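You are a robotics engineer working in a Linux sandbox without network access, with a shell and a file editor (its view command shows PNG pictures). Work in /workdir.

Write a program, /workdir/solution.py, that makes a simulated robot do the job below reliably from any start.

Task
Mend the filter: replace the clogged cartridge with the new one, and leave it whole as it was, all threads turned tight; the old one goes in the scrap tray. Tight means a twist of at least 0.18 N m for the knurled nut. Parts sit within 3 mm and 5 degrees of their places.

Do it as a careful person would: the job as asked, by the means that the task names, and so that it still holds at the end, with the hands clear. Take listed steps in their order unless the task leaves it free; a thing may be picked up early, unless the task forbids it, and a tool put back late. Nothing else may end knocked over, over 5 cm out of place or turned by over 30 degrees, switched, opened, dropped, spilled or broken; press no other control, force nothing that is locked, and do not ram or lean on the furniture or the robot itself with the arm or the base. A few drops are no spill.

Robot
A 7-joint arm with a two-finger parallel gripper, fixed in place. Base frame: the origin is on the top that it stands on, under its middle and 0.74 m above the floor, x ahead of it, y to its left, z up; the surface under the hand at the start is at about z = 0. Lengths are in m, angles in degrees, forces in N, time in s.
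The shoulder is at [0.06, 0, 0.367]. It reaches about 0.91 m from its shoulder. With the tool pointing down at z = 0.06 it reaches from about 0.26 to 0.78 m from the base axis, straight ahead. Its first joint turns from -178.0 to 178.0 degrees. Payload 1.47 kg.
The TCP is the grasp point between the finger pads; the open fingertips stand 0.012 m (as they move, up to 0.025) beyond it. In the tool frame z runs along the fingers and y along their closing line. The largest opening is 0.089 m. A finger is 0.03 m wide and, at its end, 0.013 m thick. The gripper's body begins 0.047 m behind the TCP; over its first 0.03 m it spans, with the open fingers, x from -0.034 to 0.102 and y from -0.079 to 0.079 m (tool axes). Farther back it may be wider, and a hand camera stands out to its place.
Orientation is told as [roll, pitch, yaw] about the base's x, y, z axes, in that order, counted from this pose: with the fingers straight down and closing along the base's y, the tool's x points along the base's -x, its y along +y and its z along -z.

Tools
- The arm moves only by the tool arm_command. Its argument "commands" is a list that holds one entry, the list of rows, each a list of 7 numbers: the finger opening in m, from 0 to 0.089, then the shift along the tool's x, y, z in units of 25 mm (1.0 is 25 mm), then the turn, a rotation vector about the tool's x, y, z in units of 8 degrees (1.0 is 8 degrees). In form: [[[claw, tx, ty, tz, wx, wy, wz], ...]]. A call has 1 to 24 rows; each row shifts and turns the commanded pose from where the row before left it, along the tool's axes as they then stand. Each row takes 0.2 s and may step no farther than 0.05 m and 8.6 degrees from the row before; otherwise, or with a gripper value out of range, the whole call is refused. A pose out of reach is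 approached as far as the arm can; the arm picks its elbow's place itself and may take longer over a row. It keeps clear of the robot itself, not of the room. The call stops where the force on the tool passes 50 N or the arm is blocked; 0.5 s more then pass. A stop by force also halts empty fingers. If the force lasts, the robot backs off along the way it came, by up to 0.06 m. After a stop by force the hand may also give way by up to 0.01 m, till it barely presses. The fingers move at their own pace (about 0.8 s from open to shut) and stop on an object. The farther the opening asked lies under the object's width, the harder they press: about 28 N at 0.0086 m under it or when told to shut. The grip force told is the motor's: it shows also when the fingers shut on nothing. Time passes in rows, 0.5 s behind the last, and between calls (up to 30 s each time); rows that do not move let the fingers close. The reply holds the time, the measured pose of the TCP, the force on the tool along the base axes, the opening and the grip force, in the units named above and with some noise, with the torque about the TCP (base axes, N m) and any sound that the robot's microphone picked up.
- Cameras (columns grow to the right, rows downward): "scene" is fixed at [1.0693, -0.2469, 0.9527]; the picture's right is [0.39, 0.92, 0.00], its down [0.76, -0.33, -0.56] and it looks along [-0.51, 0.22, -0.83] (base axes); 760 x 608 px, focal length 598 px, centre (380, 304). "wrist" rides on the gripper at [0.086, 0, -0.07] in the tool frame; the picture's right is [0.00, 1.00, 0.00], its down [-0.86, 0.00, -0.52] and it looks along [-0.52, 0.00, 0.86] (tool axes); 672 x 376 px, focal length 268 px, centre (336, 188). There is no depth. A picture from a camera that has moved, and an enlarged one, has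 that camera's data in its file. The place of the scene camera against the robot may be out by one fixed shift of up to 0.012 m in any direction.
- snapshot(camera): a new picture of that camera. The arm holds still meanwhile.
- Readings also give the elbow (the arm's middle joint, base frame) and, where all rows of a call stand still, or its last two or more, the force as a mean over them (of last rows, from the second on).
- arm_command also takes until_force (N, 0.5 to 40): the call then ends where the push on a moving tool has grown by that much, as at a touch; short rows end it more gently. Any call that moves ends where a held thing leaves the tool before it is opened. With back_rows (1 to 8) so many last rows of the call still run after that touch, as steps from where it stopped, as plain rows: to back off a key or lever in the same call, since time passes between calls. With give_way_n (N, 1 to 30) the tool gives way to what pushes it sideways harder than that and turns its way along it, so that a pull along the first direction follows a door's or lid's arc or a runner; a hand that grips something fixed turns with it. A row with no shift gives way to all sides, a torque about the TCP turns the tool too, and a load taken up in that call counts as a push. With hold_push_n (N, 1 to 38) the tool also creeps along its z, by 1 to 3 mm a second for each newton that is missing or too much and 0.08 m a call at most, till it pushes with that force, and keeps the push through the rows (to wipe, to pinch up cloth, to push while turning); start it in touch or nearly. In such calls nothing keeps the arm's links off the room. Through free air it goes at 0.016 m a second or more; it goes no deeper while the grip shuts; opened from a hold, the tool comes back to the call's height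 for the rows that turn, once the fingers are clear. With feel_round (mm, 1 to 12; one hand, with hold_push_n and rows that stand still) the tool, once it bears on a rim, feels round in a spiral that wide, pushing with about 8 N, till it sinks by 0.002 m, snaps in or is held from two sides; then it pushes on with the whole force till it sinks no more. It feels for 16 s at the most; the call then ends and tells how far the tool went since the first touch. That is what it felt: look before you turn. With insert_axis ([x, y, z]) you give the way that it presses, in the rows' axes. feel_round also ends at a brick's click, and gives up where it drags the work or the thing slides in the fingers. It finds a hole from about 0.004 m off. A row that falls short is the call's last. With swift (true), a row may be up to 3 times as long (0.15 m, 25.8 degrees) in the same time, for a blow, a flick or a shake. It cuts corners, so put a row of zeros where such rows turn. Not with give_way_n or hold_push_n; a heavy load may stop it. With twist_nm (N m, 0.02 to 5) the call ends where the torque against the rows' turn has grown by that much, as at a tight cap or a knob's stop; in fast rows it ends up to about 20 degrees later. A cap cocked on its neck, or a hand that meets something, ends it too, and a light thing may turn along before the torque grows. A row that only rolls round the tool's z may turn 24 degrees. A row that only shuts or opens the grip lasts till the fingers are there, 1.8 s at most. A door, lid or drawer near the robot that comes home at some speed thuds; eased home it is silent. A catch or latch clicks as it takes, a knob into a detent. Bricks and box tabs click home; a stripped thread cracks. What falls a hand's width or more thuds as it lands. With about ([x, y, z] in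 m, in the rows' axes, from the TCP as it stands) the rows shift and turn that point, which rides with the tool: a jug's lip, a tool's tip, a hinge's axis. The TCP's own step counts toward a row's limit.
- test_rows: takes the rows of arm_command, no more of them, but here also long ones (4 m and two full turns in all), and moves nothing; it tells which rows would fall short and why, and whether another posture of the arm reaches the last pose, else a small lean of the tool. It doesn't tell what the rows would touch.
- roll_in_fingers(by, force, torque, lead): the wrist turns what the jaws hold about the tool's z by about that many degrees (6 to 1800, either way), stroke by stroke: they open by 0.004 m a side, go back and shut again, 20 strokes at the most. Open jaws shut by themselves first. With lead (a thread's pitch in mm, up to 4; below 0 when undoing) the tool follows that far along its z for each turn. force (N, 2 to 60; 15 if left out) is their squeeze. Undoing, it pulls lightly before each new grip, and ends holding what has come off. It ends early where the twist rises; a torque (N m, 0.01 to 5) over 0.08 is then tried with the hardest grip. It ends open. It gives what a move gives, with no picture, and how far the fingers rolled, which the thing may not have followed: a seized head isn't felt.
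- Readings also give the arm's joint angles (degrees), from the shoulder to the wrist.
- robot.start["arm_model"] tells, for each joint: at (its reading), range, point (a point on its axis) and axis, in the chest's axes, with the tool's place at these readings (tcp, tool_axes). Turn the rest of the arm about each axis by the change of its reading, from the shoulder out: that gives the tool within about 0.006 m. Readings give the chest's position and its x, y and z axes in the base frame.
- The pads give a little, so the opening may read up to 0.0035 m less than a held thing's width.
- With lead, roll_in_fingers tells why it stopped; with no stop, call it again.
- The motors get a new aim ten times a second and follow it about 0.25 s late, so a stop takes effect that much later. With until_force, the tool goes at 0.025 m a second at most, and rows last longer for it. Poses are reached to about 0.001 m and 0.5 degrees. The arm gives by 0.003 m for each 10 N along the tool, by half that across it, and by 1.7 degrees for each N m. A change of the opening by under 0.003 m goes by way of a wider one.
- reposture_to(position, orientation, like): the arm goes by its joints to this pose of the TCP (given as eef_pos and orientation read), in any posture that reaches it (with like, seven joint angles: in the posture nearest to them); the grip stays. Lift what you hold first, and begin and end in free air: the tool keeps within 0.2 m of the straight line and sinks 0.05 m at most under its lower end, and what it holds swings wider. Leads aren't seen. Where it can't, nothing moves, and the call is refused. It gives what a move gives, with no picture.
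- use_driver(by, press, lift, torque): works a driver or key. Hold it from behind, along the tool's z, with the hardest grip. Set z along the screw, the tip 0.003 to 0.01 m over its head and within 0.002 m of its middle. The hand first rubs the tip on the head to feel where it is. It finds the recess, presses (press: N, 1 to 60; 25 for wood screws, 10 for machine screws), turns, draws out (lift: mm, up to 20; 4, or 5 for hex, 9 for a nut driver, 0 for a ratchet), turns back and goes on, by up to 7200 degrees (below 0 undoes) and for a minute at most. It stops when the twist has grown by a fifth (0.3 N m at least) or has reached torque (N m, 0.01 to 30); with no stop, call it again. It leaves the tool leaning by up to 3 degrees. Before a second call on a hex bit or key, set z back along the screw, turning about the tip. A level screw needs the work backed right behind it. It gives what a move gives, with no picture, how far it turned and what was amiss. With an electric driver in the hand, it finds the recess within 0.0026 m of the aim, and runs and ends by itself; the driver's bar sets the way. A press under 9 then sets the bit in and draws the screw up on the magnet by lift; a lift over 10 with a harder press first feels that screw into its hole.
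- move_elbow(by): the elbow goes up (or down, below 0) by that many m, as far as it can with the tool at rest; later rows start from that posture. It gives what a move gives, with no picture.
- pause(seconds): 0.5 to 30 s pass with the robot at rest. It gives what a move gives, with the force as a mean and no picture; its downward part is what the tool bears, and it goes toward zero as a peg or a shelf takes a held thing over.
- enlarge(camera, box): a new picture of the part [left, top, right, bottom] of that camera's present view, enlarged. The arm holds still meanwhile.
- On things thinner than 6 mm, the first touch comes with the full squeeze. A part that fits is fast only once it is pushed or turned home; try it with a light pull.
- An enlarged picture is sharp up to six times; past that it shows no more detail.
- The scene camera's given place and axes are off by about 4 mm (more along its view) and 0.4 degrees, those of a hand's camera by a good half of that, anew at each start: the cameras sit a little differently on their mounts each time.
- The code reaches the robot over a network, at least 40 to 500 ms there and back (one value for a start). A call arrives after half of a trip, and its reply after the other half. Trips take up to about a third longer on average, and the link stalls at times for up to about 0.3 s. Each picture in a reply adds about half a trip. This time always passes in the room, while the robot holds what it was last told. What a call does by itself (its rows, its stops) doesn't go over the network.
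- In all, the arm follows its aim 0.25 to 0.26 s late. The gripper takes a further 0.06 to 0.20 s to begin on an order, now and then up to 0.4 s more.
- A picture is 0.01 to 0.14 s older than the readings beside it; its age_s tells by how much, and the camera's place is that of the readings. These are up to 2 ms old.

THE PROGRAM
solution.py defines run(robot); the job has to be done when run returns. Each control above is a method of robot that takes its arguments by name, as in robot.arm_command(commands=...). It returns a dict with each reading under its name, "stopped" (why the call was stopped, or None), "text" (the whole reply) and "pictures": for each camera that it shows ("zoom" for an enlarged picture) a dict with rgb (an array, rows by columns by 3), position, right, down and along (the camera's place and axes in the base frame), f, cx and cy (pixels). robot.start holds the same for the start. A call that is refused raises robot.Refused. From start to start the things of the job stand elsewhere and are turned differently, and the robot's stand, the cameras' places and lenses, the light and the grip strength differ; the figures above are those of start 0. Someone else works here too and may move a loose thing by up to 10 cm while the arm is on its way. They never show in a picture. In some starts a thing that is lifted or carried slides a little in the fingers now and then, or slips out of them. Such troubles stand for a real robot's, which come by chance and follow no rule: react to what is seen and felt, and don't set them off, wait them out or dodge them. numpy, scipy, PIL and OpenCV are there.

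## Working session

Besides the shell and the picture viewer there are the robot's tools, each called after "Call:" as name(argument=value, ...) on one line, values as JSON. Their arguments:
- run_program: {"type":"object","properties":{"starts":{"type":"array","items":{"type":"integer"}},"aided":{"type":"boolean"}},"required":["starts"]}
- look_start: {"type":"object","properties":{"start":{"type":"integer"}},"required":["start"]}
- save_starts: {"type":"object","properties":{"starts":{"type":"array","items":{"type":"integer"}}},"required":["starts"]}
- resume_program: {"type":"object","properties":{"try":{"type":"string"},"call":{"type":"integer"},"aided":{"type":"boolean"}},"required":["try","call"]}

Start 0 reads:
time: 0.0
eef_pos: [0.2712, 0.2757, 0.3295]
orientation: [0.0, 0.0, 0.0]
ft_force: [0.3, -1.2, 0.7]
torque: [-0.02, -0.02, 0.03]
finger_gap: 0.0887
gripper_force: 0.1
joint angles: [44.5, -24.1, 7.2, 139.8, 3.2, 64.2, -130.3]
elbow: [0.0056, -0.0467, 0.6552]
chest position: [0.0001, 0.0001, 0.3669]
chest axes: [[1.0, -0.0002, 0.0], [0.0002, 1.0, 0.0], [0.0, 0.0, 1.0]]
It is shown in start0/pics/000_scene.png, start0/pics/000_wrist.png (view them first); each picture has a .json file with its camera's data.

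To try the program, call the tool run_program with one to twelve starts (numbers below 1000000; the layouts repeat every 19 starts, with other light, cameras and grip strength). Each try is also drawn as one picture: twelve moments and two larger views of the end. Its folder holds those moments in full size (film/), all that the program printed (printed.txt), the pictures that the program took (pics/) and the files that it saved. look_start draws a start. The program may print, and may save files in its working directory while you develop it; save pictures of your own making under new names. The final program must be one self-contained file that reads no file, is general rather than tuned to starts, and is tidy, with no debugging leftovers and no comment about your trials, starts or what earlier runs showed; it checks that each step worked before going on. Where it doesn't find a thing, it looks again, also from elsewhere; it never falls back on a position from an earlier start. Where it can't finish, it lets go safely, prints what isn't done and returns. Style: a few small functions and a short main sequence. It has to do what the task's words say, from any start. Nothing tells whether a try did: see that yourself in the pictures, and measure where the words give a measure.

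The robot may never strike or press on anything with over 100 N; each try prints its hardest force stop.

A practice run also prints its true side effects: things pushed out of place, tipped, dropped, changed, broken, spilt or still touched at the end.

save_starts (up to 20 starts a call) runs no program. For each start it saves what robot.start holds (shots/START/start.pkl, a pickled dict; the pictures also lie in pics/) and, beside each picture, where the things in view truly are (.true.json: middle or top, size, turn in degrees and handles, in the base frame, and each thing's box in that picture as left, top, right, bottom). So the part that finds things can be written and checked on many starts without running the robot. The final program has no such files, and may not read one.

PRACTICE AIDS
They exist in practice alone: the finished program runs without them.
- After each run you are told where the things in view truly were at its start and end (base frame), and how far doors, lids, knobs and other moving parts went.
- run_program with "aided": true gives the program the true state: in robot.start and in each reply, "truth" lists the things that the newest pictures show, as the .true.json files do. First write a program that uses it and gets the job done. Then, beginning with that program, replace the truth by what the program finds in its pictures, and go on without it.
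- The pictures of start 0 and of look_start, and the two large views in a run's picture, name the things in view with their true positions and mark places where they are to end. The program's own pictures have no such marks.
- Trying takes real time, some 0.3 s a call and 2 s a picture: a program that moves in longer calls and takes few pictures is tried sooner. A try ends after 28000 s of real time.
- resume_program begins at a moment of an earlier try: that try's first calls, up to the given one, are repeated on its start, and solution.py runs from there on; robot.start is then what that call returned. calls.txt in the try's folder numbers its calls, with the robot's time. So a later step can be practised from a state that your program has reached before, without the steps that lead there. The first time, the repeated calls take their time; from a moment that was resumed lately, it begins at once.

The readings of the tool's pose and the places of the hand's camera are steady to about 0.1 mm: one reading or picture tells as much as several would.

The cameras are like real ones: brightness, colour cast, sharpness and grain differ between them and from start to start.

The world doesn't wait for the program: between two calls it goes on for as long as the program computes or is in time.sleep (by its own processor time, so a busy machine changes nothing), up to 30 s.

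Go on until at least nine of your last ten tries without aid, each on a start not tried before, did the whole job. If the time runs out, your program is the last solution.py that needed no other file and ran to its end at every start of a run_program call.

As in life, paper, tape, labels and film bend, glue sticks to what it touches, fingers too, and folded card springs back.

```bash
cd /workdir; ls -laR . | head -50; cat start0/pics/*.json; nproc; free -g; python3 -c "import cv2, scipy, numpy; print(cv2.__version__, scipy.__version__, numpy.__version__)"
```

```text
.:
total 16
drwxr-xr-x  4 agent agent 4096 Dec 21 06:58 .
drwxr-xr-x 22 root  root  4096 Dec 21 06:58 ..
drwxr-xr-x  2 agent agent 4096 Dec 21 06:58 pics
drwxr-xr-x  3 agent agent 4096 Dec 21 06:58 start0

./pics:
total 8
drwxr-xr-x 2 agent agent 4096 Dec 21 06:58 .
drwxr-xr-x 4 agent agent 4096 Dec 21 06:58 ..

./start0:
total 12
drwxr-xr-x 3 agent agent 4096 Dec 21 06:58 .
drwxr-xr-x 4 agent agent 4096 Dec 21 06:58 ..
drwxr-xr-x 2 agent agent 4096 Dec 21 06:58 pics

./start0/pics:
total 880
drwxr-xr-x 2 agent agent   4096 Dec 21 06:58 .
drwxr-xr-x 3 agent agent   4096 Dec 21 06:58 ..
-rw-r--r-- 1 agent agent    197 Jan  1  1970 000_scene.json
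-rw-r--r-- 1 agent agent 569501 Jan  1  1970 000_scene.png
-rw-r--r-- 1 agent agent    191 Jan  1  1970 000_wrist.json
-rw-r--r-- 1 agent agent 307378 Jan  1  1970 000_wrist.png
{"position": [1.0693, -0.2469, 0.9527], "right": [0.3944, 0.9189, 0.0], "down": [0.7611, -0.3267, -0.5604], "along": [-0.5149, 0.221, -0.8283], "f": 598.0, "cx": 380.0, "cy": 304.0, "age_s": 0.057}{"position": [0.1853, 0.2756, 0.4004], "right": [0.0, 1.0, -0.0001], "down": [0.8558, -0.0, 0.5172], "along": [0.5172, -0.0001, -0.8558], "f": 268.1, "cx": 336.0, "cy": 188.0, "age_s": 0.034}2
               total        used        free      shared  buff/cache   available
Mem:               3           0           3           0           0           3
Swap:              0           0           0
4.12.0 1.16.1 2.3.5
```

View /workdir/start0/pics/000_scene.png

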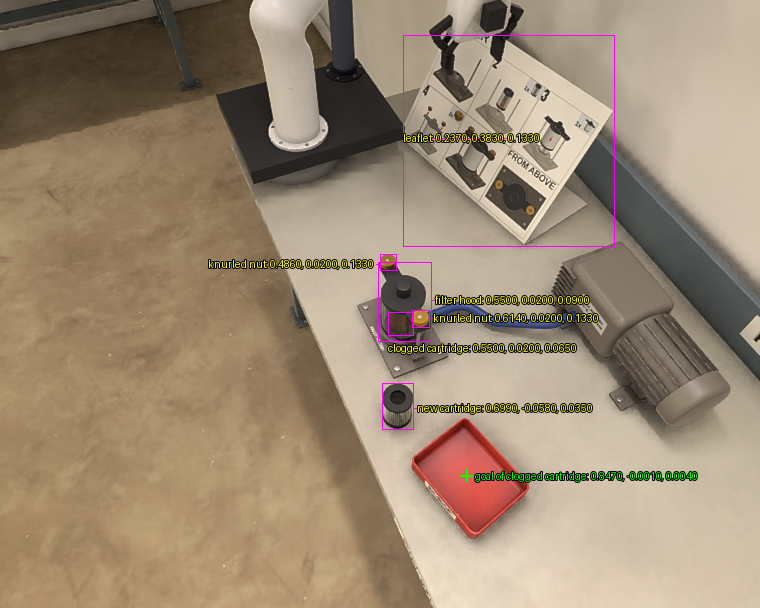

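View /workdir/start0/pics/000_wrist.png

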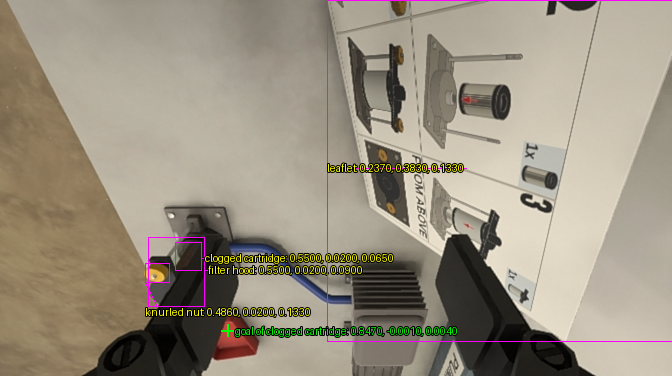

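Call:
save_starts(starts=[0,1,2,3,4,5,6,7,8,9,10,11,12,13,14,15,16,17,18])

```text
shots/0: start.pkl, pics/000_scene.true.json, pics/000_wrist.true.json
shots/1: start.pkl, pics/000_scene.true.json, pics/000_wrist.true.json
shots/2: start.pkl, pics/000_scene.true.json, pics/000_wrist.true.json
shots/3: start.pkl, pics/000_scene.true.json, pics/000_wrist.true.json
shots/4: start.pkl, pics/000_scene.true.json, pics/000_wrist.true.json
shots/5: start.pkl, pics/000_scene.true.json, pics/000_wrist.true.json
shots/6: start.pkl, pics/000_scene.true.json, pics/000_wrist.true.json
shots/7: start.pkl, pics/000_scene.true.json, pics/000_wrist.true.json
shots/8: start.pkl, pics/000_scene.true.json, pics/000_wrist.true.json
shots/9: start.pkl, pics/000_scene.true.json, pics/000_wrist.true.json
shots/10: start.pkl, pics/000_scene.true.json, pics/000_wrist.true.json
shots/11: start.pkl, pics/000_scene.true.json, pics/000_wrist.true.json
shots/12: start.pkl, pics/000_scene.true.json, pics/000_wrist.true.json
shots/13: start.pkl, pics/000_scene.true.json, pics/000_wrist.true.json
shots/14: start.pkl, pics/000_scene.true.json, pics/000_wrist.true.json
shots/15: start.pkl, pics/000_scene.true.json, pics/000_wrist.true.json
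shots/16: start.pkl, pics/000_scene.true.json, pics/000_wrist.true.json
shots/17: start.pkl, pics/000_scene.true.json, pics/000_wrist.true.json
shots/18: start.pkl, pics/000_scene.true.json, pics/000_wrist.true.json
```

```bash
cd /workdir; cat > solution.py <<'E'
import numpy as np
from PIL import Image
def run(robot):
    print({k:v for k,v in robot.start.items() if k!='pictures'})
    for i,box in enumerate([[400,30,620,250],[340,240,470,380],[365,370,435,440],[400,410,540,545],[470,60,560,150],[420,110,530,220]]):
        r=robot.enlarge(camera='scene',box=box)
        print(r['text'])
        p=r['pictures']['zoom']
        print({k:v for k,v in p.items() if k!='rgb'}, p['rgb'].shape)
    r=robot.enlarge(camera='wrist',box=[330,0,600,300])
    print(r['text'])
E
```

```text
(no output)
```

Call:
run_program(starts=[0], aided=true)

```text
start 0: the program ran to its end; ended at 5 s after 7 calls; force stops 0; side effects: none; picture: runs/002_start0/film.png
truly, at the start (base frame, m): new cartridge middle [0.699, -0.058, 0.035], turned -28.0 degrees; filter hood middle [0.55, 0.02, 0.09], turned 0.0 degrees; knurled nut middle [0.486, 0.02, 0.133], turned 0.0 degrees; knurled nut middle [0.614, 0.02, 0.133], turned 0.0 degrees; clogged cartridge middle [0.55, 0.02, 0.065], turned 0.0 degrees; scrap tray top [0.847, -0.001, 0.004], turned 14.0 degrees; leaflet middle [0.237, 0.383, 0.133], turned 13.0 degrees
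truly, at the end (base frame, m): new cartridge middle [0.699, -0.058, 0.035], turned -28.0 degrees; filter hood middle [0.55, 0.02, 0.09], turned 0.0 degrees; knurled nut middle [0.486, 0.02, 0.133], turned 0.0 degrees; knurled nut middle [0.614, 0.02, 0.133], turned 0.0 degrees; clogged cartridge middle [0.55, 0.02, 0.065], turned 0.0 degrees; scrap tray top [0.847, -0.001, 0.004], turned 14.0 degrees; leaflet middle [0.237, 0.383, 0.133], turned 13.0 degrees
, 139.79, 3.25, 64.18, -130.3], 'range': [[-175.0, 175.0], [-116.0, 118.0], [-175.0, 175.0], [-3.0, 181.0], [-175.0, 175.0], [-95.0, 178.0], [-175.0, 175.0]], 'point': [[0.06, 0.0, 0.0], [0.06, 0.0, 0.0], [-0.0253, -0.0839, 0.2675], [0.004, -0.0459, 0.2888], [0.2219, 0.2178, 0.2092], [0.2219, 0.2178, 0.2092], [0.2711, 0.2757, 0.1122]], 'axis': [[0.0, 0.0, 1.0], [-0.7014, 0.7127, 0.0], [-0.291, -0.2864, 0.9128], [-0.7773, 0.6271, -0.0511], [0.5823, 0.6864, -0.4356], [-0.7626, 0.6469, 0.0], [0.0, 0.0, -1.0]], 'slides': [False, False, False, False, False, False, False], 'tcp': [0.2711, 0.2757, -0.0376], 'tool_axes': [[-1.0, 0.0001, 0.0], [0.0001, 1.0, 0.0], [0.0, 0.0, -1.0]]}}
2.76 times; it has an f, cx and cy of its own
{'position': array([ 1.0693, -0.2469,  0.9527]), 'right': array([0.3944, 0.9189, 0.    ]), 'down': array([ 0.7611, -0.3267, -0.5604]), 'along': array([-0.5149,  0.221 , -0.8283]), 'f': 1652.8, 'cx': 20.7, 'cy': 757.2, 'age_s': 0.05} (608, 760, 3)
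4.34 times; it has an f, cx and cy of its own
{'position': array([ 1.0693, -0.2469,  0.9527]), 'right': array([0.3944, 0.9189, 0.    ]), 'down': array([ 0.7611, -0.3267, -0.5604]), 'along': array([-0.5149,  0.221 , -0.8283]), 'f': 2597.2, 'cx': 271.4, 'cy': 277.9, 'age_s': 0.1} (608, 760, 3)
8.69 times; it has an f, cx and cy of its own
{'position': array([ 1.0693, -0.2469,  0.9527]), 'right': array([0.3944, 0.9189, 0.    ]), 'down': array([ 0.7611, -0.3267, -0.5604]), 'along': array([-0.5149,  0.221 , -0.8283]), 'f': 5194.4, 'cx': 206.3, 'cy': -573.3, 'age_s': 0.035} (608, 760, 3)
4.50 times; it has an f, cx and cy of its own
{'position': array([ 1.0693, -0.2469,  0.9527]), 'right': array([0.3944, 0.9189, 0.    ]), 'down': array([ 0.7611, -0.3267, -0.5604]), 'along': array([-0.5149,  0.221 , -0.8283]), 'f': 2693.4, 'cx': -25.3, 'cy': -477.4, 'age_s': 0.084} (608, 760, 3)
6.76 times; it has an f, cx and cy of its own
{'position': array([ 1.0693, -0.2469,  0.9527]), 'right': array([0.3944, 0.9189, 0.    ]), 'down': array([ 0.7611, -0.3267, -0.5604]), 'along': array([-0.5149,  0.221 , -0.8283]), 'f': 4040.1, 'cx': -532.0, 'cy': 1648.4, 'age_s': 0.05} (608, 760, 3)
5.53 times; it has an f, cx and cy of its own
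{'position': array([ 1.0693, -0.2469,  0.9527]), 'right': array([0.3944, 0.9189, 0.    ]), 'down': array([ 0.7611, -0.3267, -0.5604]), 'along': array([-0.5149,  0.221 , -0.8283]), 'f': 3305.5, 'cx': -145.1, 'cy': 1072.3, 'age_s': 0.052} (608, 760, 3)
1.25 times; it has an f, cx and cy of its own
```

```bash
cd /workdir; ls -R runs | head -60; cat runs/002_start0/printed.txt | head -c 5000; echo; cat runs/002_start0/calls.txt; cat shots/0/pics/000_scene.true.json
```

```text
runs:
002_start0

runs/002_start0:
calls.txt
film
film.png
pics
printed.txt
solution.py

runs/002_start0/film:
00_0s.png
01_0s.png
02_0s.png
03_0s.png
04_0s.png
05_0s.png
06_5s.png
07_5s.png
08_5s.png
09_5s.png
10_5s.png
11_5s.png

runs/002_start0/pics:
000_scene.json
000_scene.png
000_wrist.json
000_wrist.png
001_zoom.json
001_zoom.png
002_zoom.json
002_zoom.png
003_zoom.json
003_zoom.png
004_zoom.json
004_zoom.png
005_zoom.json
005_zoom.png
006_zoom.json
006_zoom.png
007_zoom.json
007_zoom.png
{'stopped': None, 'text': 'time: 0.0\neef_pos: [0.2712, 0.2757, 0.3295]\norientation: [0.0, 0.0, 0.0]\nft_force: [0.3, -1.2, 0.7]\ntorque: [-0.02, -0.02, 0.03]\nfinger_gap: 0.0887\ngripper_force: 0.1\njoint angles: [44.5, -24.1, 7.2, 139.8, 3.2, 64.2, -130.3]\nelbow: [0.0056, -0.0467, 0.6552]\nchest position: [0.0001, 0.0001, 0.3669]\nchest axes: [[1.0, -0.0002, 0.0], [0.0002, 1.0, 0.0], [0.0, 0.0, 1.0]]', 'time': 0.0, 'eef_pos': [0.2712, 0.2757, 0.3295], 'orientation': [0.0, 0.0, 0.0], 'ft_force': [0.3, -1.2, 0.7], 'torque': [-0.02, -0.02, 0.03], 'finger_gap': 0.0887, 'gripper_force': 0.1, 'joint angles': [44.5, -24.1, 7.2, 139.8, 3.2, 64.2, -130.3], 'elbow': [0.0056, -0.0467, 0.6552], 'chest position': [0.0001, 0.0001, 0.3669], 'chest axes': [[1.0, -0.0002, 0.0], [0.0002, 1.0, 0.0], [0.0, 0.0, 1.0]], 'truth':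 [{'name': 'new cartridge', 'centre': [0.699, -0.058, 0.035], 'size': [0.05, 0.05, 0.07], 'yaw': -28.0, 'tilt': 0, 'foot_top_z': [0.0, 0.07]}, {'name': 'filter hood', 'centre': [0.55, 0.02, 0.09], 'size': [0.156, 0.077, 0.119], 'yaw': 0.0, 'tilt': 0, 'foot_top_z': [0.03, 0.149]}, {'name': 'knurled nut', 'centre': [0.486, 0.02, 0.133], 'size': [0.028, 0.028, 0.016], 'yaw': 0.0, 'tilt': 0, 'foot_top_z': [0.125, 0.141]}, {'name': 'knurled nut', 'centre': [0.614, 0.02, 0.133], 'size': [0.028, 0.028, 0.016], 'yaw': 0.0, 'tilt': 0, 'foot_top_z': [0.125, 0.141]}, {'name': 'clogged cartridge', 'centre': [0.55, 0.02, 0.065], 'size': [0.05, 0.05, 0.07], 'yaw': 0.0, 'tilt': 0, 'foot_top_z': [0.03, 0.1]}, {'name': 'scrap tray', 'top': [0.847, -0.001, 0.004], 'size': [0.144, 0.114], 'yaw': 14.0}, {'name': 'leaflet', 'centre': [0.237, 0.383, 0.133], 'size': [0.42, 0.193, 0.265], 'yaw': 13.0, 'tilt': 0, 'foot_top_z': [0.0, 0.265]}], 'arm_model': {'at': [44.54, -24.1, 7.18, 139.79, 3.25, 64.18, -130.3], 'range': [[-175.0, 175.0], [-116.0, 118.0], [-175.0, 175.0], [-3.0, 181.0], [-175.0, 175.0], [-95.0, 178.0], [-175.0, 175.0]], 'point': [[0.06, 0.0, 0.0], [0.06, 0.0, 0.0], [-0.0253, -0.0839, 0.2675], [0.004, -0.0459, 0.2888], [0.2219, 0.2178, 0.2092], [0.2219, 0.2178, 0.2092], [0.2711, 0.2757, 0.1122]], 'axis': [[0.0, 0.0, 1.0], [-0.7014, 0.7127, 0.0], [-0.291, -0.2864, 0.9128], [-0.7773, 0.6271, -0.0511], [0.5823, 0.6864, -0.4356], [-0.7626, 0.6469, 0.0], [0.0, 0.0, -1.0]], 'slides': [False, False, False, False, False, False, False], 'tcp': [0.2711, 0.2757, -0.0376], 'tool_axes': [[-1.0, 0.0001, 0.0], [0.0001, 1.0, 0.0], [0.0, 0.0, -1.0]]}}
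2.76 times; it has an f, cx and cy of its own
{'position': array([ 1.0693, -0.2469,  0.9527]), 'right': array([0.3944, 0.9189, 0.    ]), 'down': array([ 0.7611, -0.3267, -0.5604]), 'along': array([-0.5149,  0.221 , -0.8283]), 'f': 1652.8, 'cx': 20.7, 'cy': 757.2, 'age_s': 0.05} (608, 760, 3)
4.34 times; it has an f, cx and cy of its own
{'position': array([ 1.0693, -0.2469,  0.9527]), 'right': array([0.3944, 0.9189, 0.    ]), 'down': array([ 0.7611, -0.3267, -0.5604]), 'along': array([-0.5149,  0.221 , -0.8283]), 'f': 2597.2, 'cx': 271.4, 'cy': 277.9, 'age_s': 0.1} (608, 760, 3)
8.69 times; it has an f, cx and cy of its own
{'position': array([ 1.0693, -0.2469,  0.9527]), 'right': array([0.3944, 0.9189, 0.    ]), 'down': array([ 0.7611, -0.3267, -0.5604]), 'along': array([-0.5149,  0.221 , -0.8283]), 'f': 5194.4, 'cx': 206.3, 'cy': -573.3, 'age_s': 0.035} (608, 760, 3)
4.50 times; it has an f, cx and cy of its own
{'position': array([ 1.0693, -0.2469,  0.9527]), 'right': array([0.3944, 0.9189, 0.    ]), 'down': array([ 0.7611, -0.3267, -0.5604]), 'along': array([-0.5149,  0.221 , -0.8283]), 'f': 2693.4, 'cx': -25.3, 'cy': -477.4, 'age_s': 0.084} (608, 760, 3)
6.76 times; it has an f, cx and cy of its own
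{'position': array([ 1.0693, -0.2469,  0.9527]), 'right': array([0.3944, 0.9189, 0.    ]), 'down': array([ 0.7611, -0.3267, -0.5604]), 'along': array([-0.5149,  0.221 , -0.8283]), 'f': 4040.1, 'cx': -532.0, 'cy': 1648.4, 'age_s': 0.05} (608, 760, 3)
5.53 times; it has an f, cx and cy of its own
{'position': array([ 1.0693, -0.2469,  0.9527]), 'right': array([0.3944, 0.9189, 0.    ]), 'down': array([ 0.7611, -0.3267, -0.5604]), 'along': array([-0.5149,  0.221 , -0.8283]), 'f': 3305.5, 'cx': -145.1, 'cy': 1072.3, 'age_s': 0.052} (608, 760, 3)
1.25 times; it has an f, cx and cy of its own

1 0.3 s enlarge
2 0.9 s enlarge
3 1.6 s enlarge
4 2.2 s enlarge
5 2.9 s enlarge
6 3.6 s enlarge
7 4.2 s enlarge
{"time_s": 0.0, "things": [{"name": "new cartridge", "centre": [0.699, -0.058, 0.035], "size": [0.05, 0.05, 0.07], "yaw": -28.0, "tilt": 0, "foot_top_z": [0.0, 0.07], "box": [382, 383, 413, 429]}, {"name": "filter hood", "centre": [0.55, 0.02, 0.09], "size": [0.156, 0.077, 0.119], "yaw": 0.0, "tilt": 0, "foot_top_z": [0.03, 0.149], "box": [378, 262, 431, 341]}, {"name": "knurled nut", "centre": [0.486, 0.02, 0.133], "size": [0.028, 0.028, 0.016], "yaw": 0.0, "tilt": 0, "foot_top_z": [0.125, 0.141], "box": [380, 254, 396, 270]}, {"name": "knurled nut", "centre": [0.614, 0.02, 0.133], "size": [0.028, 0.028, 0.016], "yaw": 0.0, "tilt": 0, "foot_top_z": [0.125, 0.141], "box": [412, 310, 429, 327]}, {"name": "clogged cartridge", "centre": [0.55, 0.02, 0.065], "size": [0.05, 0.05, 0.07], "yaw": 0.0, "tilt": 0, "foot_top_z": [0.03, 0.1], "box": [388, 312, 413, 335]}, {"name": "scrap tray", "top": [0.847, -0.001, 0.004], "size": [0.144, 0.114], "yaw": 14.0}, {"name": "leaflet", "centre": [0.237, 0.383, 0.133], "size": [0.42, 0.193, 0.265], "yaw": 13.0, "tilt": 0, "foot_top_z": [0.0, 0.265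], "box": [403, 35, 614, 246]}]}
```

View /workdir/runs/002_start0/pics/001_zoom.png

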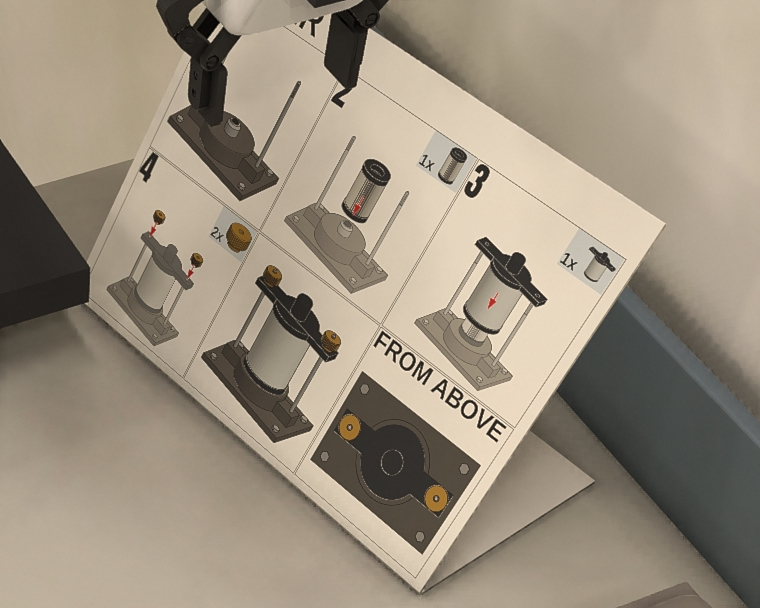

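View /workdir/runs/002_start0/pics/002_zoom.png

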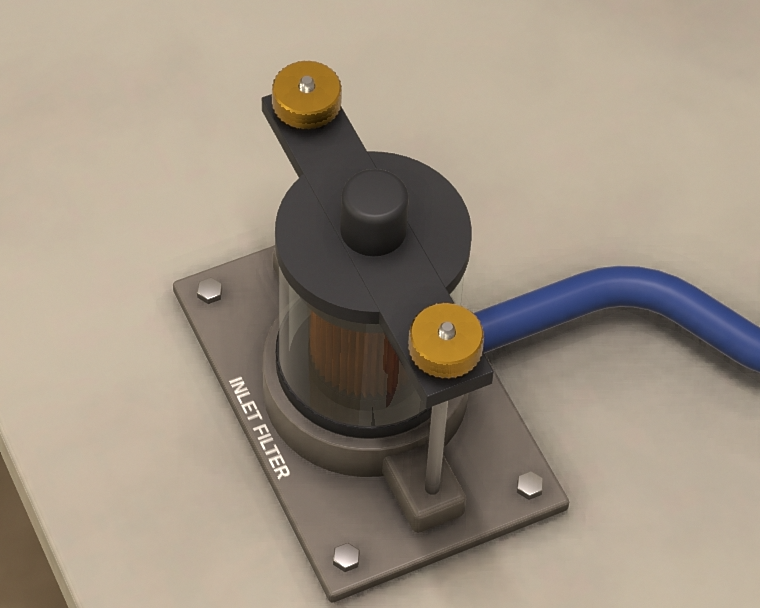

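View /workdir/runs/002_start0/pics/003_zoom.png

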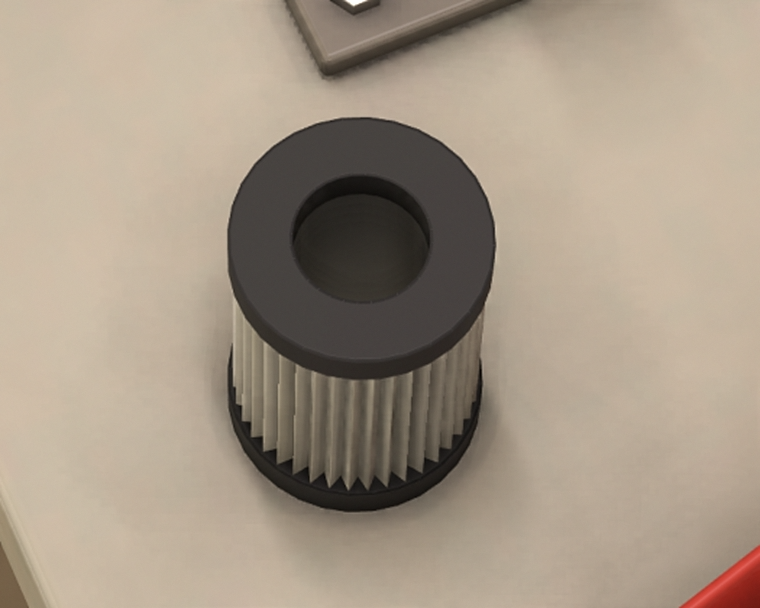

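View /workdir/runs/002_start0/pics/007_zoom.png

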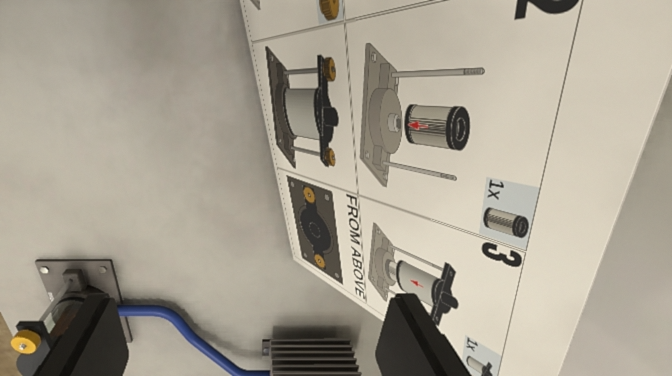

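```bash
cd /workdir; cat > /tmp/m.py <<'E'
import json,pickle,numpy as np
from PIL import Image
for s in range(19):
    st=pickle.load(open(f'shots/{s}/start.pkl','rb'))
    t=json.load(open(f'shots/{s}/pics/000_scene.true.json'))
    p=st['pictures']['scene']; w=st['pictures']['wrist']
    print(s,'eef',st['eef_pos'],st['orientation'],'cam',p['position'],p['f'],p['rgb'].shape,w['f'],w['rgb'].shape, 'chest',st['chest position'], st['joint angles'])
    for th in t['things']:
        print('    ',th['name'],th.get('centre',th.get('top')),th['size'],th['yaw'],th.get('foot_top_z'))
for k in range(0,19,6):
    ims=[Image.open(f'shots/{s}/pics/000_scene.png') for s in range(k,min(k+6,19))]
    M=Image.new('RGB',(760*3,608*2))
    for i,im in enumerate(ims): M.paste(im,(760*(i%3),608*(i//3)))
    M.save(f'/tmp/mont{k}.png')
E
python3 /tmp/m.py
```

```text
0 eef [0.2712, 0.2757, 0.3295] [0.0, 0.0, 0.0] cam [ 1.0693 -0.2469  0.9527] 598.0 (608, 760, 3) 268.1 (376, 672, 3) chest [0.0001, 0.0001, 0.3669] [44.5, -24.1, 7.2, 139.8, 3.2, 64.2, -130.3]
     new cartridge [0.699, -0.058, 0.035] [0.05, 0.05, 0.07] -28.0 [0.0, 0.07]
     filter hood [0.55, 0.02, 0.09] [0.156, 0.077, 0.119] 0.0 [0.03, 0.149]
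     knurled nut [0.486, 0.02, 0.133] [0.028, 0.028, 0.016] 0.0 [0.125, 0.141]
     knurled nut [0.614, 0.02, 0.133] [0.028, 0.028, 0.016] 0.0 [0.125, 0.141]
     clogged cartridge [0.55, 0.02, 0.065] [0.05, 0.05, 0.07] 0.0 [0.03, 0.1]
     scrap tray [0.847, -0.001, 0.004] [0.144, 0.114] 14.0 None
     leaflet [0.237, 0.383, 0.133] [0.42, 0.193, 0.265] 13.0 [0.0, 0.265]
1 eef [0.3727, 0.2881, 0.4023] [0.0, 0.0, 0.0] cam [1.304  0.5791 1.0245] 835.2 (608, 760, 3) 268.1 (376, 672, 3) chest [-0.0001, -0.0, 0.367] [38.0, -10.5, 4.2, 115.7, 0.8, 74.8, -138.1]
     new cartridge [0.321, 0.238, 0.035] [0.05, 0.05, 0.07] 0.0 [0.0, 0.07]
     filter hood [0.41, 0.368, 0.09] [0.156, 0.077, 0.119] 45.0 [0.03, 0.149]
     knurled nut [0.365, 0.323, 0.133] [0.028, 0.028, 0.016] 45.0 [0.125, 0.141]
     knurled nut [0.455, 0.413, 0.133] [0.028, 0.028, 0.016] 45.0 [0.125, 0.141]
     clogged cartridge [0.41, 0.368, 0.065] [0.05, 0.05, 0.07] 45.0 [0.03, 0.1]
     scrap tray [0.51, 0.541, 0.004] [0.144, 0.114] 55.0 None
2 eef [0.2846, 0.3347, 0.3984] [0.0, 0.0, 0.0] cam [0.1175 1.0637 1.1423] 835.2 (608, 760, 3) 268.1 (376, 672, 3) chest [0.0001, -0.0001, 0.3671] [48.9, -14.8, 6.4, 120.5, 1.7, 74.2, -125.4]
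     new cartridge [0.731, 0.273, 0.035] [0.05, 0.05, 0.07] 35.0 [0.0, 0.07]
     filter hood [0.55, 0.28, 0.09] [0.156, 0.077, 0.119] -180.0 [0.03, 0.149]
     knurled nut [0.614, 0.28, 0.133] [0.028, 0.028, 0.016] -180.0 [0.125, 0.141]
     knurled nut [0.486, 0.28, 0.133] [0.028, 0.028, 0.016] -180.0 [0.125, 0.141]
     clogged cartridge [0.55, 0.28, 0.065] [0.05, 0.05, 0.07] -180.0 [0.03, 0.1]
     scrap tray [0.288, 0.32, 0.004] [0.144, 0.114] 165.0 None
     scrap tray [0.288, 0.32, 0.018] [0.15, 0.12, 0.035] 165.0 [0.0, 0.035]
3 eef [0.506, 0.0119, 0.3949] [-0.1, 0.0, 0.0] cam [ 1.0956 -0.3026  0.6231] 734.0 (608, 760, 3) 268.1 (376, 672, 3) chest [0.0, 0.0001, 0.367] [90.4, -33.6, -71.0, 110.9, -31.9, 82.6, -152.4]
     new cartridge [0.303, 0.066, 0.035] [0.05, 0.05, 0.07] 38.0 [0.0, 0.07]
     filter hood [0.45, 0.02, 0.09] [0.156, 0.077, 0.119] 0.0 [0.03, 0.149]
     knurled nut [0.386, 0.02, 0.133] [0.028, 0.028, 0.016] 0.0 [0.125, 0.141]
     knurled nut [0.514, 0.02, 0.133] [0.028, 0.028, 0.016] 0.0 [0.125, 0.141]
     clogged cartridge [0.45, 0.02, 0.065] [0.05, 0.05, 0.07] 0.0 [0.03, 0.1]
     scrap tray [0.635, 0.057, 0.004] [0.144, 0.114] 0.0 None
     scrap tray [0.635, 0.057, 0.018] [0.15, 0.12, 0.035] 0.0 [0.0, 0.035]
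4 eef [0.4662, 0.2042, 0.4079] [-0.1, -0.1, -0.1] cam [ 1.4936 -0.1302  0.9851] 835.2 (608, 760, 3) 268.1 (376, 672, 3) chest [0.0001, 0.0001, 0.3671] [25.4, -4.9, 1.3, 109.1, 0.0, 75.8, -153.3]
     new cartridge [0.504, -0.08, 0.035] [0.05, 0.05, 0.07] 82.0 [0.0, 0.07]
     filter hood [0.55, 0.02, 0.09] [0.156, 0.077, 0.119] 0.0 [0.03, 0.149]
     knurled nut [0.486, 0.02, 0.133] [0.028, 0.028, 0.016] 0.0 [0.125, 0.141]
     knurled nut [0.614, 0.02, 0.133] [0.028, 0.028, 0.016] 0.0 [0.125, 0.141]
     clogged cartridge [0.55, 0.02, 0.065] [0.05, 0.05, 0.07] 0.0 [0.03, 0.1]
     scrap tray [0.79, 0.059, 0.004] [0.144, 0.114] -18.0 None
     leaflet [0.367, 0.295, 0.133] [0.42, 0.193, 0.265] 14.0 [0.0, 0.265]
5 eef [0.4137, 0.0288, 0.3793] [0.0, 0.0, 0.0] cam [0.4049 1.1094 0.7721] 638.8 (608, 760, 3) 268.1 (376, 672, 3) chest [-0.0001, -0.0001, 0.3669] [79.0, -49.8, -53.1, 128.7, -37.7, 87.4, -139.6]
     new cartridge [0.46, 0.339, 0.035] [0.05, 0.05, 0.07] 171.0 [0.0, 0.07]
     filter hood [0.332, 0.375, 0.09] [0.156, 0.077, 0.119] -135.0 [0.03, 0.149]
     knurled nut [0.378, 0.42, 0.133] [0.028, 0.028, 0.016] -135.0 [0.125, 0.141]
     knurled nut [0.287, 0.33, 0.133] [0.028, 0.028, 0.016] -135.0 [0.125, 0.141]
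     clogged cartridge [0.332, 0.375, 0.065] [0.05, 0.05, 0.07] -135.0 [0.03, 0.1]
     scrap tray [0.301, 0.167, 0.004] [0.144, 0.114] -139.0 None
     scrap tray [0.301, 0.167, 0.018] [0.15, 0.12, 0.035] -139.0 [0.0, 0.035]
6 eef [0.3444, 0.0973, 0.4126] [0.0, 0.0, 0.0] cam [0.4913 0.9885 0.8528] 712.4 (608, 760, 3) 268.1 (376, 672, 3) chest [0.0001, 0.0, 0.3671] [71.4, -46.7, -35.3, 132.8, -24.9, 88.3, -133.7]
     new cartridge [0.554, 0.417, 0.035] [0.05, 0.05, 0.07] -154.0 [0.0, 0.07]
     filter hood [0.403, 0.375, 0.09] [0.156, 0.077, 0.119] -135.0 [0.03, 0.149]
     knurled nut [0.448, 0.42, 0.133] [0.028, 0.028, 0.016] -135.0 [0.125, 0.141]
     knurled nut [0.358, 0.33, 0.133] [0.028, 0.028, 0.016] -135.0 [0.125, 0.141]
     clogged cartridge [0.403, 0.375, 0.065] [0.05, 0.05, 0.07] -135.0 [0.03, 0.1]
     scrap tray [0.283, 0.165, 0.004] [0.144, 0.114] -114.0 None
     scrap tray [0.283, 0.165, 0.018] [0.15, 0.12, 0.035] -114.0 [0.0, 0.035]
7 eef [-0.0286, -0.3909, 0.3895] [0.0, 0.0, 0.0] cam [ 0.4409 -1.0954  0.8692] 655.9 (608, 760, 3) 268.1 (376, 672, 3) chest [-0.0001, -0.0001, 0.3669] [-109.2, -15.1, 5.7, 122.2, 1.5, 72.8, 75.8]
     new cartridge [0.087, -0.379, 0.035] [0.05, 0.05, 0.07] -81.0 [0.0, 0.07]
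     filter hood [0.262, -0.516, 0.09] [0.156, 0.077, 0.119] -45.0 [0.03, 0.149]
     knurled nut [0.216, -0.471, 0.133] [0.028, 0.028, 0.016] -45.0 [0.125, 0.141]
     knurled nut [0.307, -0.561, 0.133] [0.028, 0.028, 0.016] -45.0 [0.125, 0.141]
     clogged cartridge [0.262, -0.516, 0.065] [0.05, 0.05, 0.07] -45.0 [0.03, 0.1]
     scrap tray [0.469, -0.641, 0.004] [0.144, 0.114] -25.0 None
8 eef [0.3727, 0.2742, 0.4292] [0.0, 0.0, 0.0] cam [1.1511 0.3624 1.1794] 835.2 (608, 760, 3) 268.1 (376, 672, 3) chest [0.0001, -0.0001, 0.3669] [37.3, -12.3, 3.5, 113.1, 0.8, 79.2, -139.5]
     new cartridge [0.253, 0.281, 0.035] [0.05, 0.05, 0.07] 178.0 [0.0, 0.07]
     filter hood [0.375, 0.403, 0.09] [0.156, 0.077, 0.119] 45.0 [0.03, 0.149]
     knurled nut [0.329, 0.358, 0.133] [0.028, 0.028, 0.016] 45.0 [0.125, 0.141]
     knurled nut [0.42, 0.448, 0.133] [0.028, 0.028, 0.016] 45.0 [0.125, 0.141]
     clogged cartridge [0.375, 0.403, 0.065] [0.05, 0.05, 0.07] 45.0 [0.03, 0.1]
     scrap tray [0.509, 0.576, 0.004] [0.144, 0.114] 45.0 None
9 eef [0.3663, 0.1382, 0.4141] [0.0, 0.0, 0.0] cam [-0.3053  0.8772  0.8762] 835.2 (608, 760, 3) 268.1 (376, 672, 3) chest [-0.0, -0.0, 0.3671] [63.8, -33.4, -29.9, 128.4, -16.1, 81.7, -139.5]
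     new cartridge [0.713, 0.205, 0.035] [0.05, 0.05, 0.07] -26.0 [0.0, 0.07]
     filter hood [0.55, 0.18, 0.09] [0.156, 0.077, 0.119] -180.0 [0.03, 0.149]
     knurled nut [0.614, 0.18, 0.133] [0.028, 0.028, 0.016] -180.0 [0.125, 0.141]
     knurled nut [0.486, 0.18, 0.133] [0.028, 0.028, 0.016] -180.0 [0.125, 0.141]
     clogged cartridge [0.55, 0.18, 0.065] [0.05, 0.05, 0.07] -180.0 [0.03, 0.1]
     scrap tray [0.286, 0.225, 0.004] [0.144, 0.114] -163.0 None
     scrap tray [0.286, 0.225, 0.018] [0.15, 0.12, 0.035] -163.0 [0.0, 0.035]
10 eef [0.0221, 0.4381, 0.3342] [0.0, 0.0, 0.0] cam [1.3549 0.5755 0.9538] 835.2 (608, 760, 3) 268.1 (376, 672, 3) chest [0.0001, -0.0, 0.3671] [87.0, -5.9, 7.7, 122.2, 0.9, 63.6, -85.8]
     new cartridge [0.264, 0.114, 0.035] [0.05, 0.05, 0.07] -106.0 [0.0, 0.07]
     filter hood [0.339, 0.297, 0.09] [0.156, 0.077, 0.119] 45.0 [0.03, 0.149]
     knurled nut [0.294, 0.252, 0.133] [0.028, 0.028, 0.016] 45.0 [0.125, 0.141]
     knurled nut [0.385, 0.342, 0.133] [0.028, 0.028, 0.016] 45.0 [0.125, 0.141]
     clogged cartridge [0.339, 0.297, 0.065] [0.05, 0.05, 0.07] 45.0 [0.03, 0.1]
     scrap tray [0.443, 0.557, 0.004] [0.144, 0.114] 55.0 None
     leaflet [-0.105, 0.415, 0.133] [0.42, 0.193, 0.265] 40.0 [0.0, 0.265]
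11 eef [0.1922, 0.4217, 0.3389] [0.0, 0.0, 0.0] cam [0.989  0.2572 0.8615] 819.0 (608, 760, 3) 268.1 (376, 672, 3) chest [-0.0001, -0.0001, 0.3669] [66.4, -5.7, 5.9, 121.2, 0.7, 64.4, -108.0]
     new cartridge [0.231, 0.296, 0.035] [0.05, 0.05, 0.07] -49.0 [0.0, 0.07]
     filter hood [0.375, 0.403, 0.09] [0.156, 0.077, 0.119] 45.0 [0.03, 0.149]
     knurled nut [0.329, 0.358, 0.133] [0.028, 0.028, 0.016] 45.0 [0.125, 0.141]
     knurled nut [0.42, 0.448, 0.133] [0.028, 0.028, 0.016] 45.0 [0.125, 0.141]
     clogged cartridge [0.375, 0.403, 0.065] [0.05, 0.05, 0.07] 45.0 [0.03, 0.1]
     scrap tray [0.53, 0.601, 0.004] [0.144, 0.114] 18.0 None
     leaflet [0.036, 0.474, 0.133] [0.42, 0.193, 0.265] 31.0 [0.0, 0.265]
12 eef [0.4001, 0.1767, 0.416] [0.0, -0.1, 0.1] cam [1.0178 0.2498 0.8126] 730.9 (608, 760, 3) 268.1 (376, 672, 3) chest [0.0001, 0.0002, 0.3671] [74.3, -24.9, -38.1, 120.7, -15.4, 79.7, -138.3]
     new cartridge [0.161, 0.362, 0.035] [0.05, 0.05, 0.07] -51.0 [0.0, 0.07]
     filter hood [0.339, 0.297, 0.09] [0.156, 0.077, 0.119] 45.0 [0.03, 0.149]
     knurled nut [0.294, 0.252, 0.133] [0.028, 0.028, 0.016] 45.0 [0.125, 0.141]
     knurled nut [0.385, 0.342, 0.133] [0.028, 0.028, 0.016] 45.0 [0.125, 0.141]
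     clogged cartridge [0.339, 0.297, 0.065] [0.05, 0.05, 0.07] 45.0 [0.03, 0.1]
     scrap tray [0.531, 0.407, 0.004] [0.144, 0.114] 41.0 None
13 eef [0.4576, -0.0716, 0.3451] [0.0, 0.0, 0.1] cam [1.3342 0.2874 0.887 ] 682.2 (608, 760, 3) 268.1 (376, 672, 3) chest [0.0, 0.0001, 0.3672] [-98.7, -53.2, 65.7, 123.9, 46.9, 86.5, 130.4]
     new cartridge [0.718, 0.272, 0.035] [0.05, 0.05, 0.07] -111.0 [0.0, 0.07]
     filter hood [0.55, 0.18, 0.09] [0.156, 0.077, 0.119] -180.0 [0.03, 0.149]
     knurled nut [0.614, 0.18, 0.133] [0.028, 0.028, 0.016] -180.0 [0.125, 0.141]
     knurled nut [0.486, 0.18, 0.133] [0.028, 0.028, 0.016] -180.0 [0.125, 0.141]
     clogged cartridge [0.55, 0.18, 0.065] [0.05, 0.05, 0.07] -180.0 [0.03, 0.1]
     scrap tray [0.322, 0.081, 0.004] [0.144, 0.114] -154.0 None
     scrap tray [0.322, 0.081, 0.018] [0.15, 0.12, 0.035] -154.0 [0.0, 0.035]
14 eef [0.2668, -0.2361, 0.3714] [0.0, 0.0, 0.0] cam [ 0.178  -1.1125  0.5676] 758.5 (608, 760, 3) 268.1 (376, 672, 3) chest [0.0002, -0.0001, 0.3669] [-55.8, -32.6, 5.6, 139.1, 3.2, 73.4, 128.1]
     new cartridge [0.128, -0.196, 0.035] [0.05, 0.05, 0.07] 133.0 [0.0, 0.07]
     filter hood [0.297, -0.269, 0.09] [0.156, 0.077, 0.119] -45.0 [0.03, 0.149]
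     knurled nut [0.252, -0.223, 0.133] [0.028, 0.028, 0.016] -45.0 [0.125, 0.141]
     knurled nut [0.342, -0.314, 0.133] [0.028, 0.028, 0.016] -45.0 [0.125, 0.141]
     clogged cartridge [0.297, -0.269, 0.065] [0.05, 0.05, 0.07] -45.0 [0.03, 0.1]
     scrap tray [0.423, -0.436, 0.004] [0.144, 0.114] -29.0 None
     scrap tray [0.423, -0.436, 0.018] [0.15, 0.12, 0.035] -29.0 [0.0, 0.035]
15 eef [0.069, -0.3934, 0.388] [0.0, 0.0, 0.0] cam [ 0.9883 -0.7449  0.8399] 719.5 (608, 760, 3) 268.1 (376, 672, 3) chest [-0.0, 0.0001, 0.367] [-95.0, -16.5, 5.6, 123.7, 1.7, 72.7, 89.9]
     new cartridge [0.396, -0.567, 0.035] [0.05, 0.05, 0.07] -10.0 [0.0, 0.07]
     filter hood [0.375, -0.403, 0.09] [0.156, 0.077, 0.119] 135.0 [0.03, 0.149]
     knurled nut [0.42, -0.448, 0.133] [0.028, 0.028, 0.016] 135.0 [0.125, 0.141]
     knurled nut [0.33, -0.358, 0.133] [0.028, 0.028, 0.016] 135.0 [0.125, 0.141]
     clogged cartridge [0.375, -0.403, 0.065] [0.05, 0.05, 0.07] 135.0 [0.03, 0.1]
     scrap tray [0.125, -0.324, 0.004] [0.144, 0.114] 145.0 None
     scrap tray [0.125, -0.324, 0.018] [0.15, 0.12, 0.035] 145.0 [0.0, 0.035]
16 eef [0.3044, -0.2867, 0.3844] [0.0, 0.0, 0.0] cam [-0.7095 -0.885   1.0938] 835.2 (608, 760, 3) 268.1 (376, 672, 3) chest [0.0, 0.0, 0.3672] [-54.7, -19.7, 4.5, 127.2, 1.6, 72.5, 129.1]
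     new cartridge [0.038, -0.217, 0.035] [0.05, 0.05, 0.07] 17.0 [0.0, 0.07]
     filter hood [0.02, -0.4, 0.09] [0.156, 0.077, 0.119] -90.0 [0.03, 0.149]
     knurled nut [0.02, -0.336, 0.133] [0.028, 0.028, 0.016] -90.0 [0.125, 0.141]
     knurled nut [0.02, -0.464, 0.133] [0.028, 0.028, 0.016] -90.0 [0.125, 0.141]
     clogged cartridge [0.02, -0.4, 0.065] [0.05, 0.05, 0.07] -90.0 [0.03, 0.1]
     scrap tray [-0.01, -0.655, 0.004] [0.144, 0.114] -76.0 None
     leaflet [0.308, -0.158, 0.133] [0.42, 0.193, 0.265] -98.0 [0.0, 0.265]
17 eef [0.3714, 0.112, 0.435] [0.0, 0.0, 0.0] cam [ 1.0477 -0.3343  0.9425] 634.3 (608, 760, 3) 268.1 (376, 672, 3) chest [-0.0001, -0.0, 0.367] [71.4, -38.5, -36.2, 125.0, -21.6, 87.8, -137.5]
     new cartridge [0.491, 0.22, 0.035] [0.05, 0.05, 0.07] 15.0 [0.0, 0.07]
     filter hood [0.55, 0.02, 0.09] [0.156, 0.077, 0.119] 0.0 [0.03, 0.149]
     knurled nut [0.486, 0.02, 0.133] [0.028, 0.028, 0.016] 0.0 [0.125, 0.141]
     knurled nut [0.614, 0.02, 0.133] [0.028, 0.028, 0.016] 0.0 [0.125, 0.141]
     clogged cartridge [0.55, 0.02, 0.065] [0.05, 0.05, 0.07] 0.0 [0.03, 0.1]
     scrap tray [0.844, 0.045, 0.004] [0.144, 0.114] 31.0 None
18 eef [0.4599, 0.0523, 0.3734] [0.0, 0.0, -0.1] cam [ 1.0762 -0.5383  0.739 ] 819.2 (608, 760, 3) 268.1 (376, 672, 3) chest [0.0, 0.0, 0.3671] [90.7, -44.7, -62.7, 121.3, -38.9, 84.6, -138.9]
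     new cartridge [0.37, 0.078, 0.035] [0.05, 0.05, 0.07] 80.0 [0.0, 0.07]
     filter hood [0.55, 0.02, 0.09] [0.156, 0.077, 0.119] 0.0 [0.03, 0.149]
     knurled nut [0.486, 0.02, 0.133] [0.028, 0.028, 0.016] 0.0 [0.125, 0.141]
     knurled nut [0.614, 0.02, 0.133] [0.028, 0.028, 0.016] 0.0 [0.125, 0.141]
     clogged cartridge [0.55, 0.02, 0.065] [0.05, 0.05, 0.07] 0.0 [0.03, 0.1]
     scrap tray [0.823, 0.085, 0.004] [0.144, 0.114] -35.0 None
     leaflet [0.268, 0.339, 0.133] [0.42, 0.193, 0.265] -2.0 [0.0, 0.265]
```

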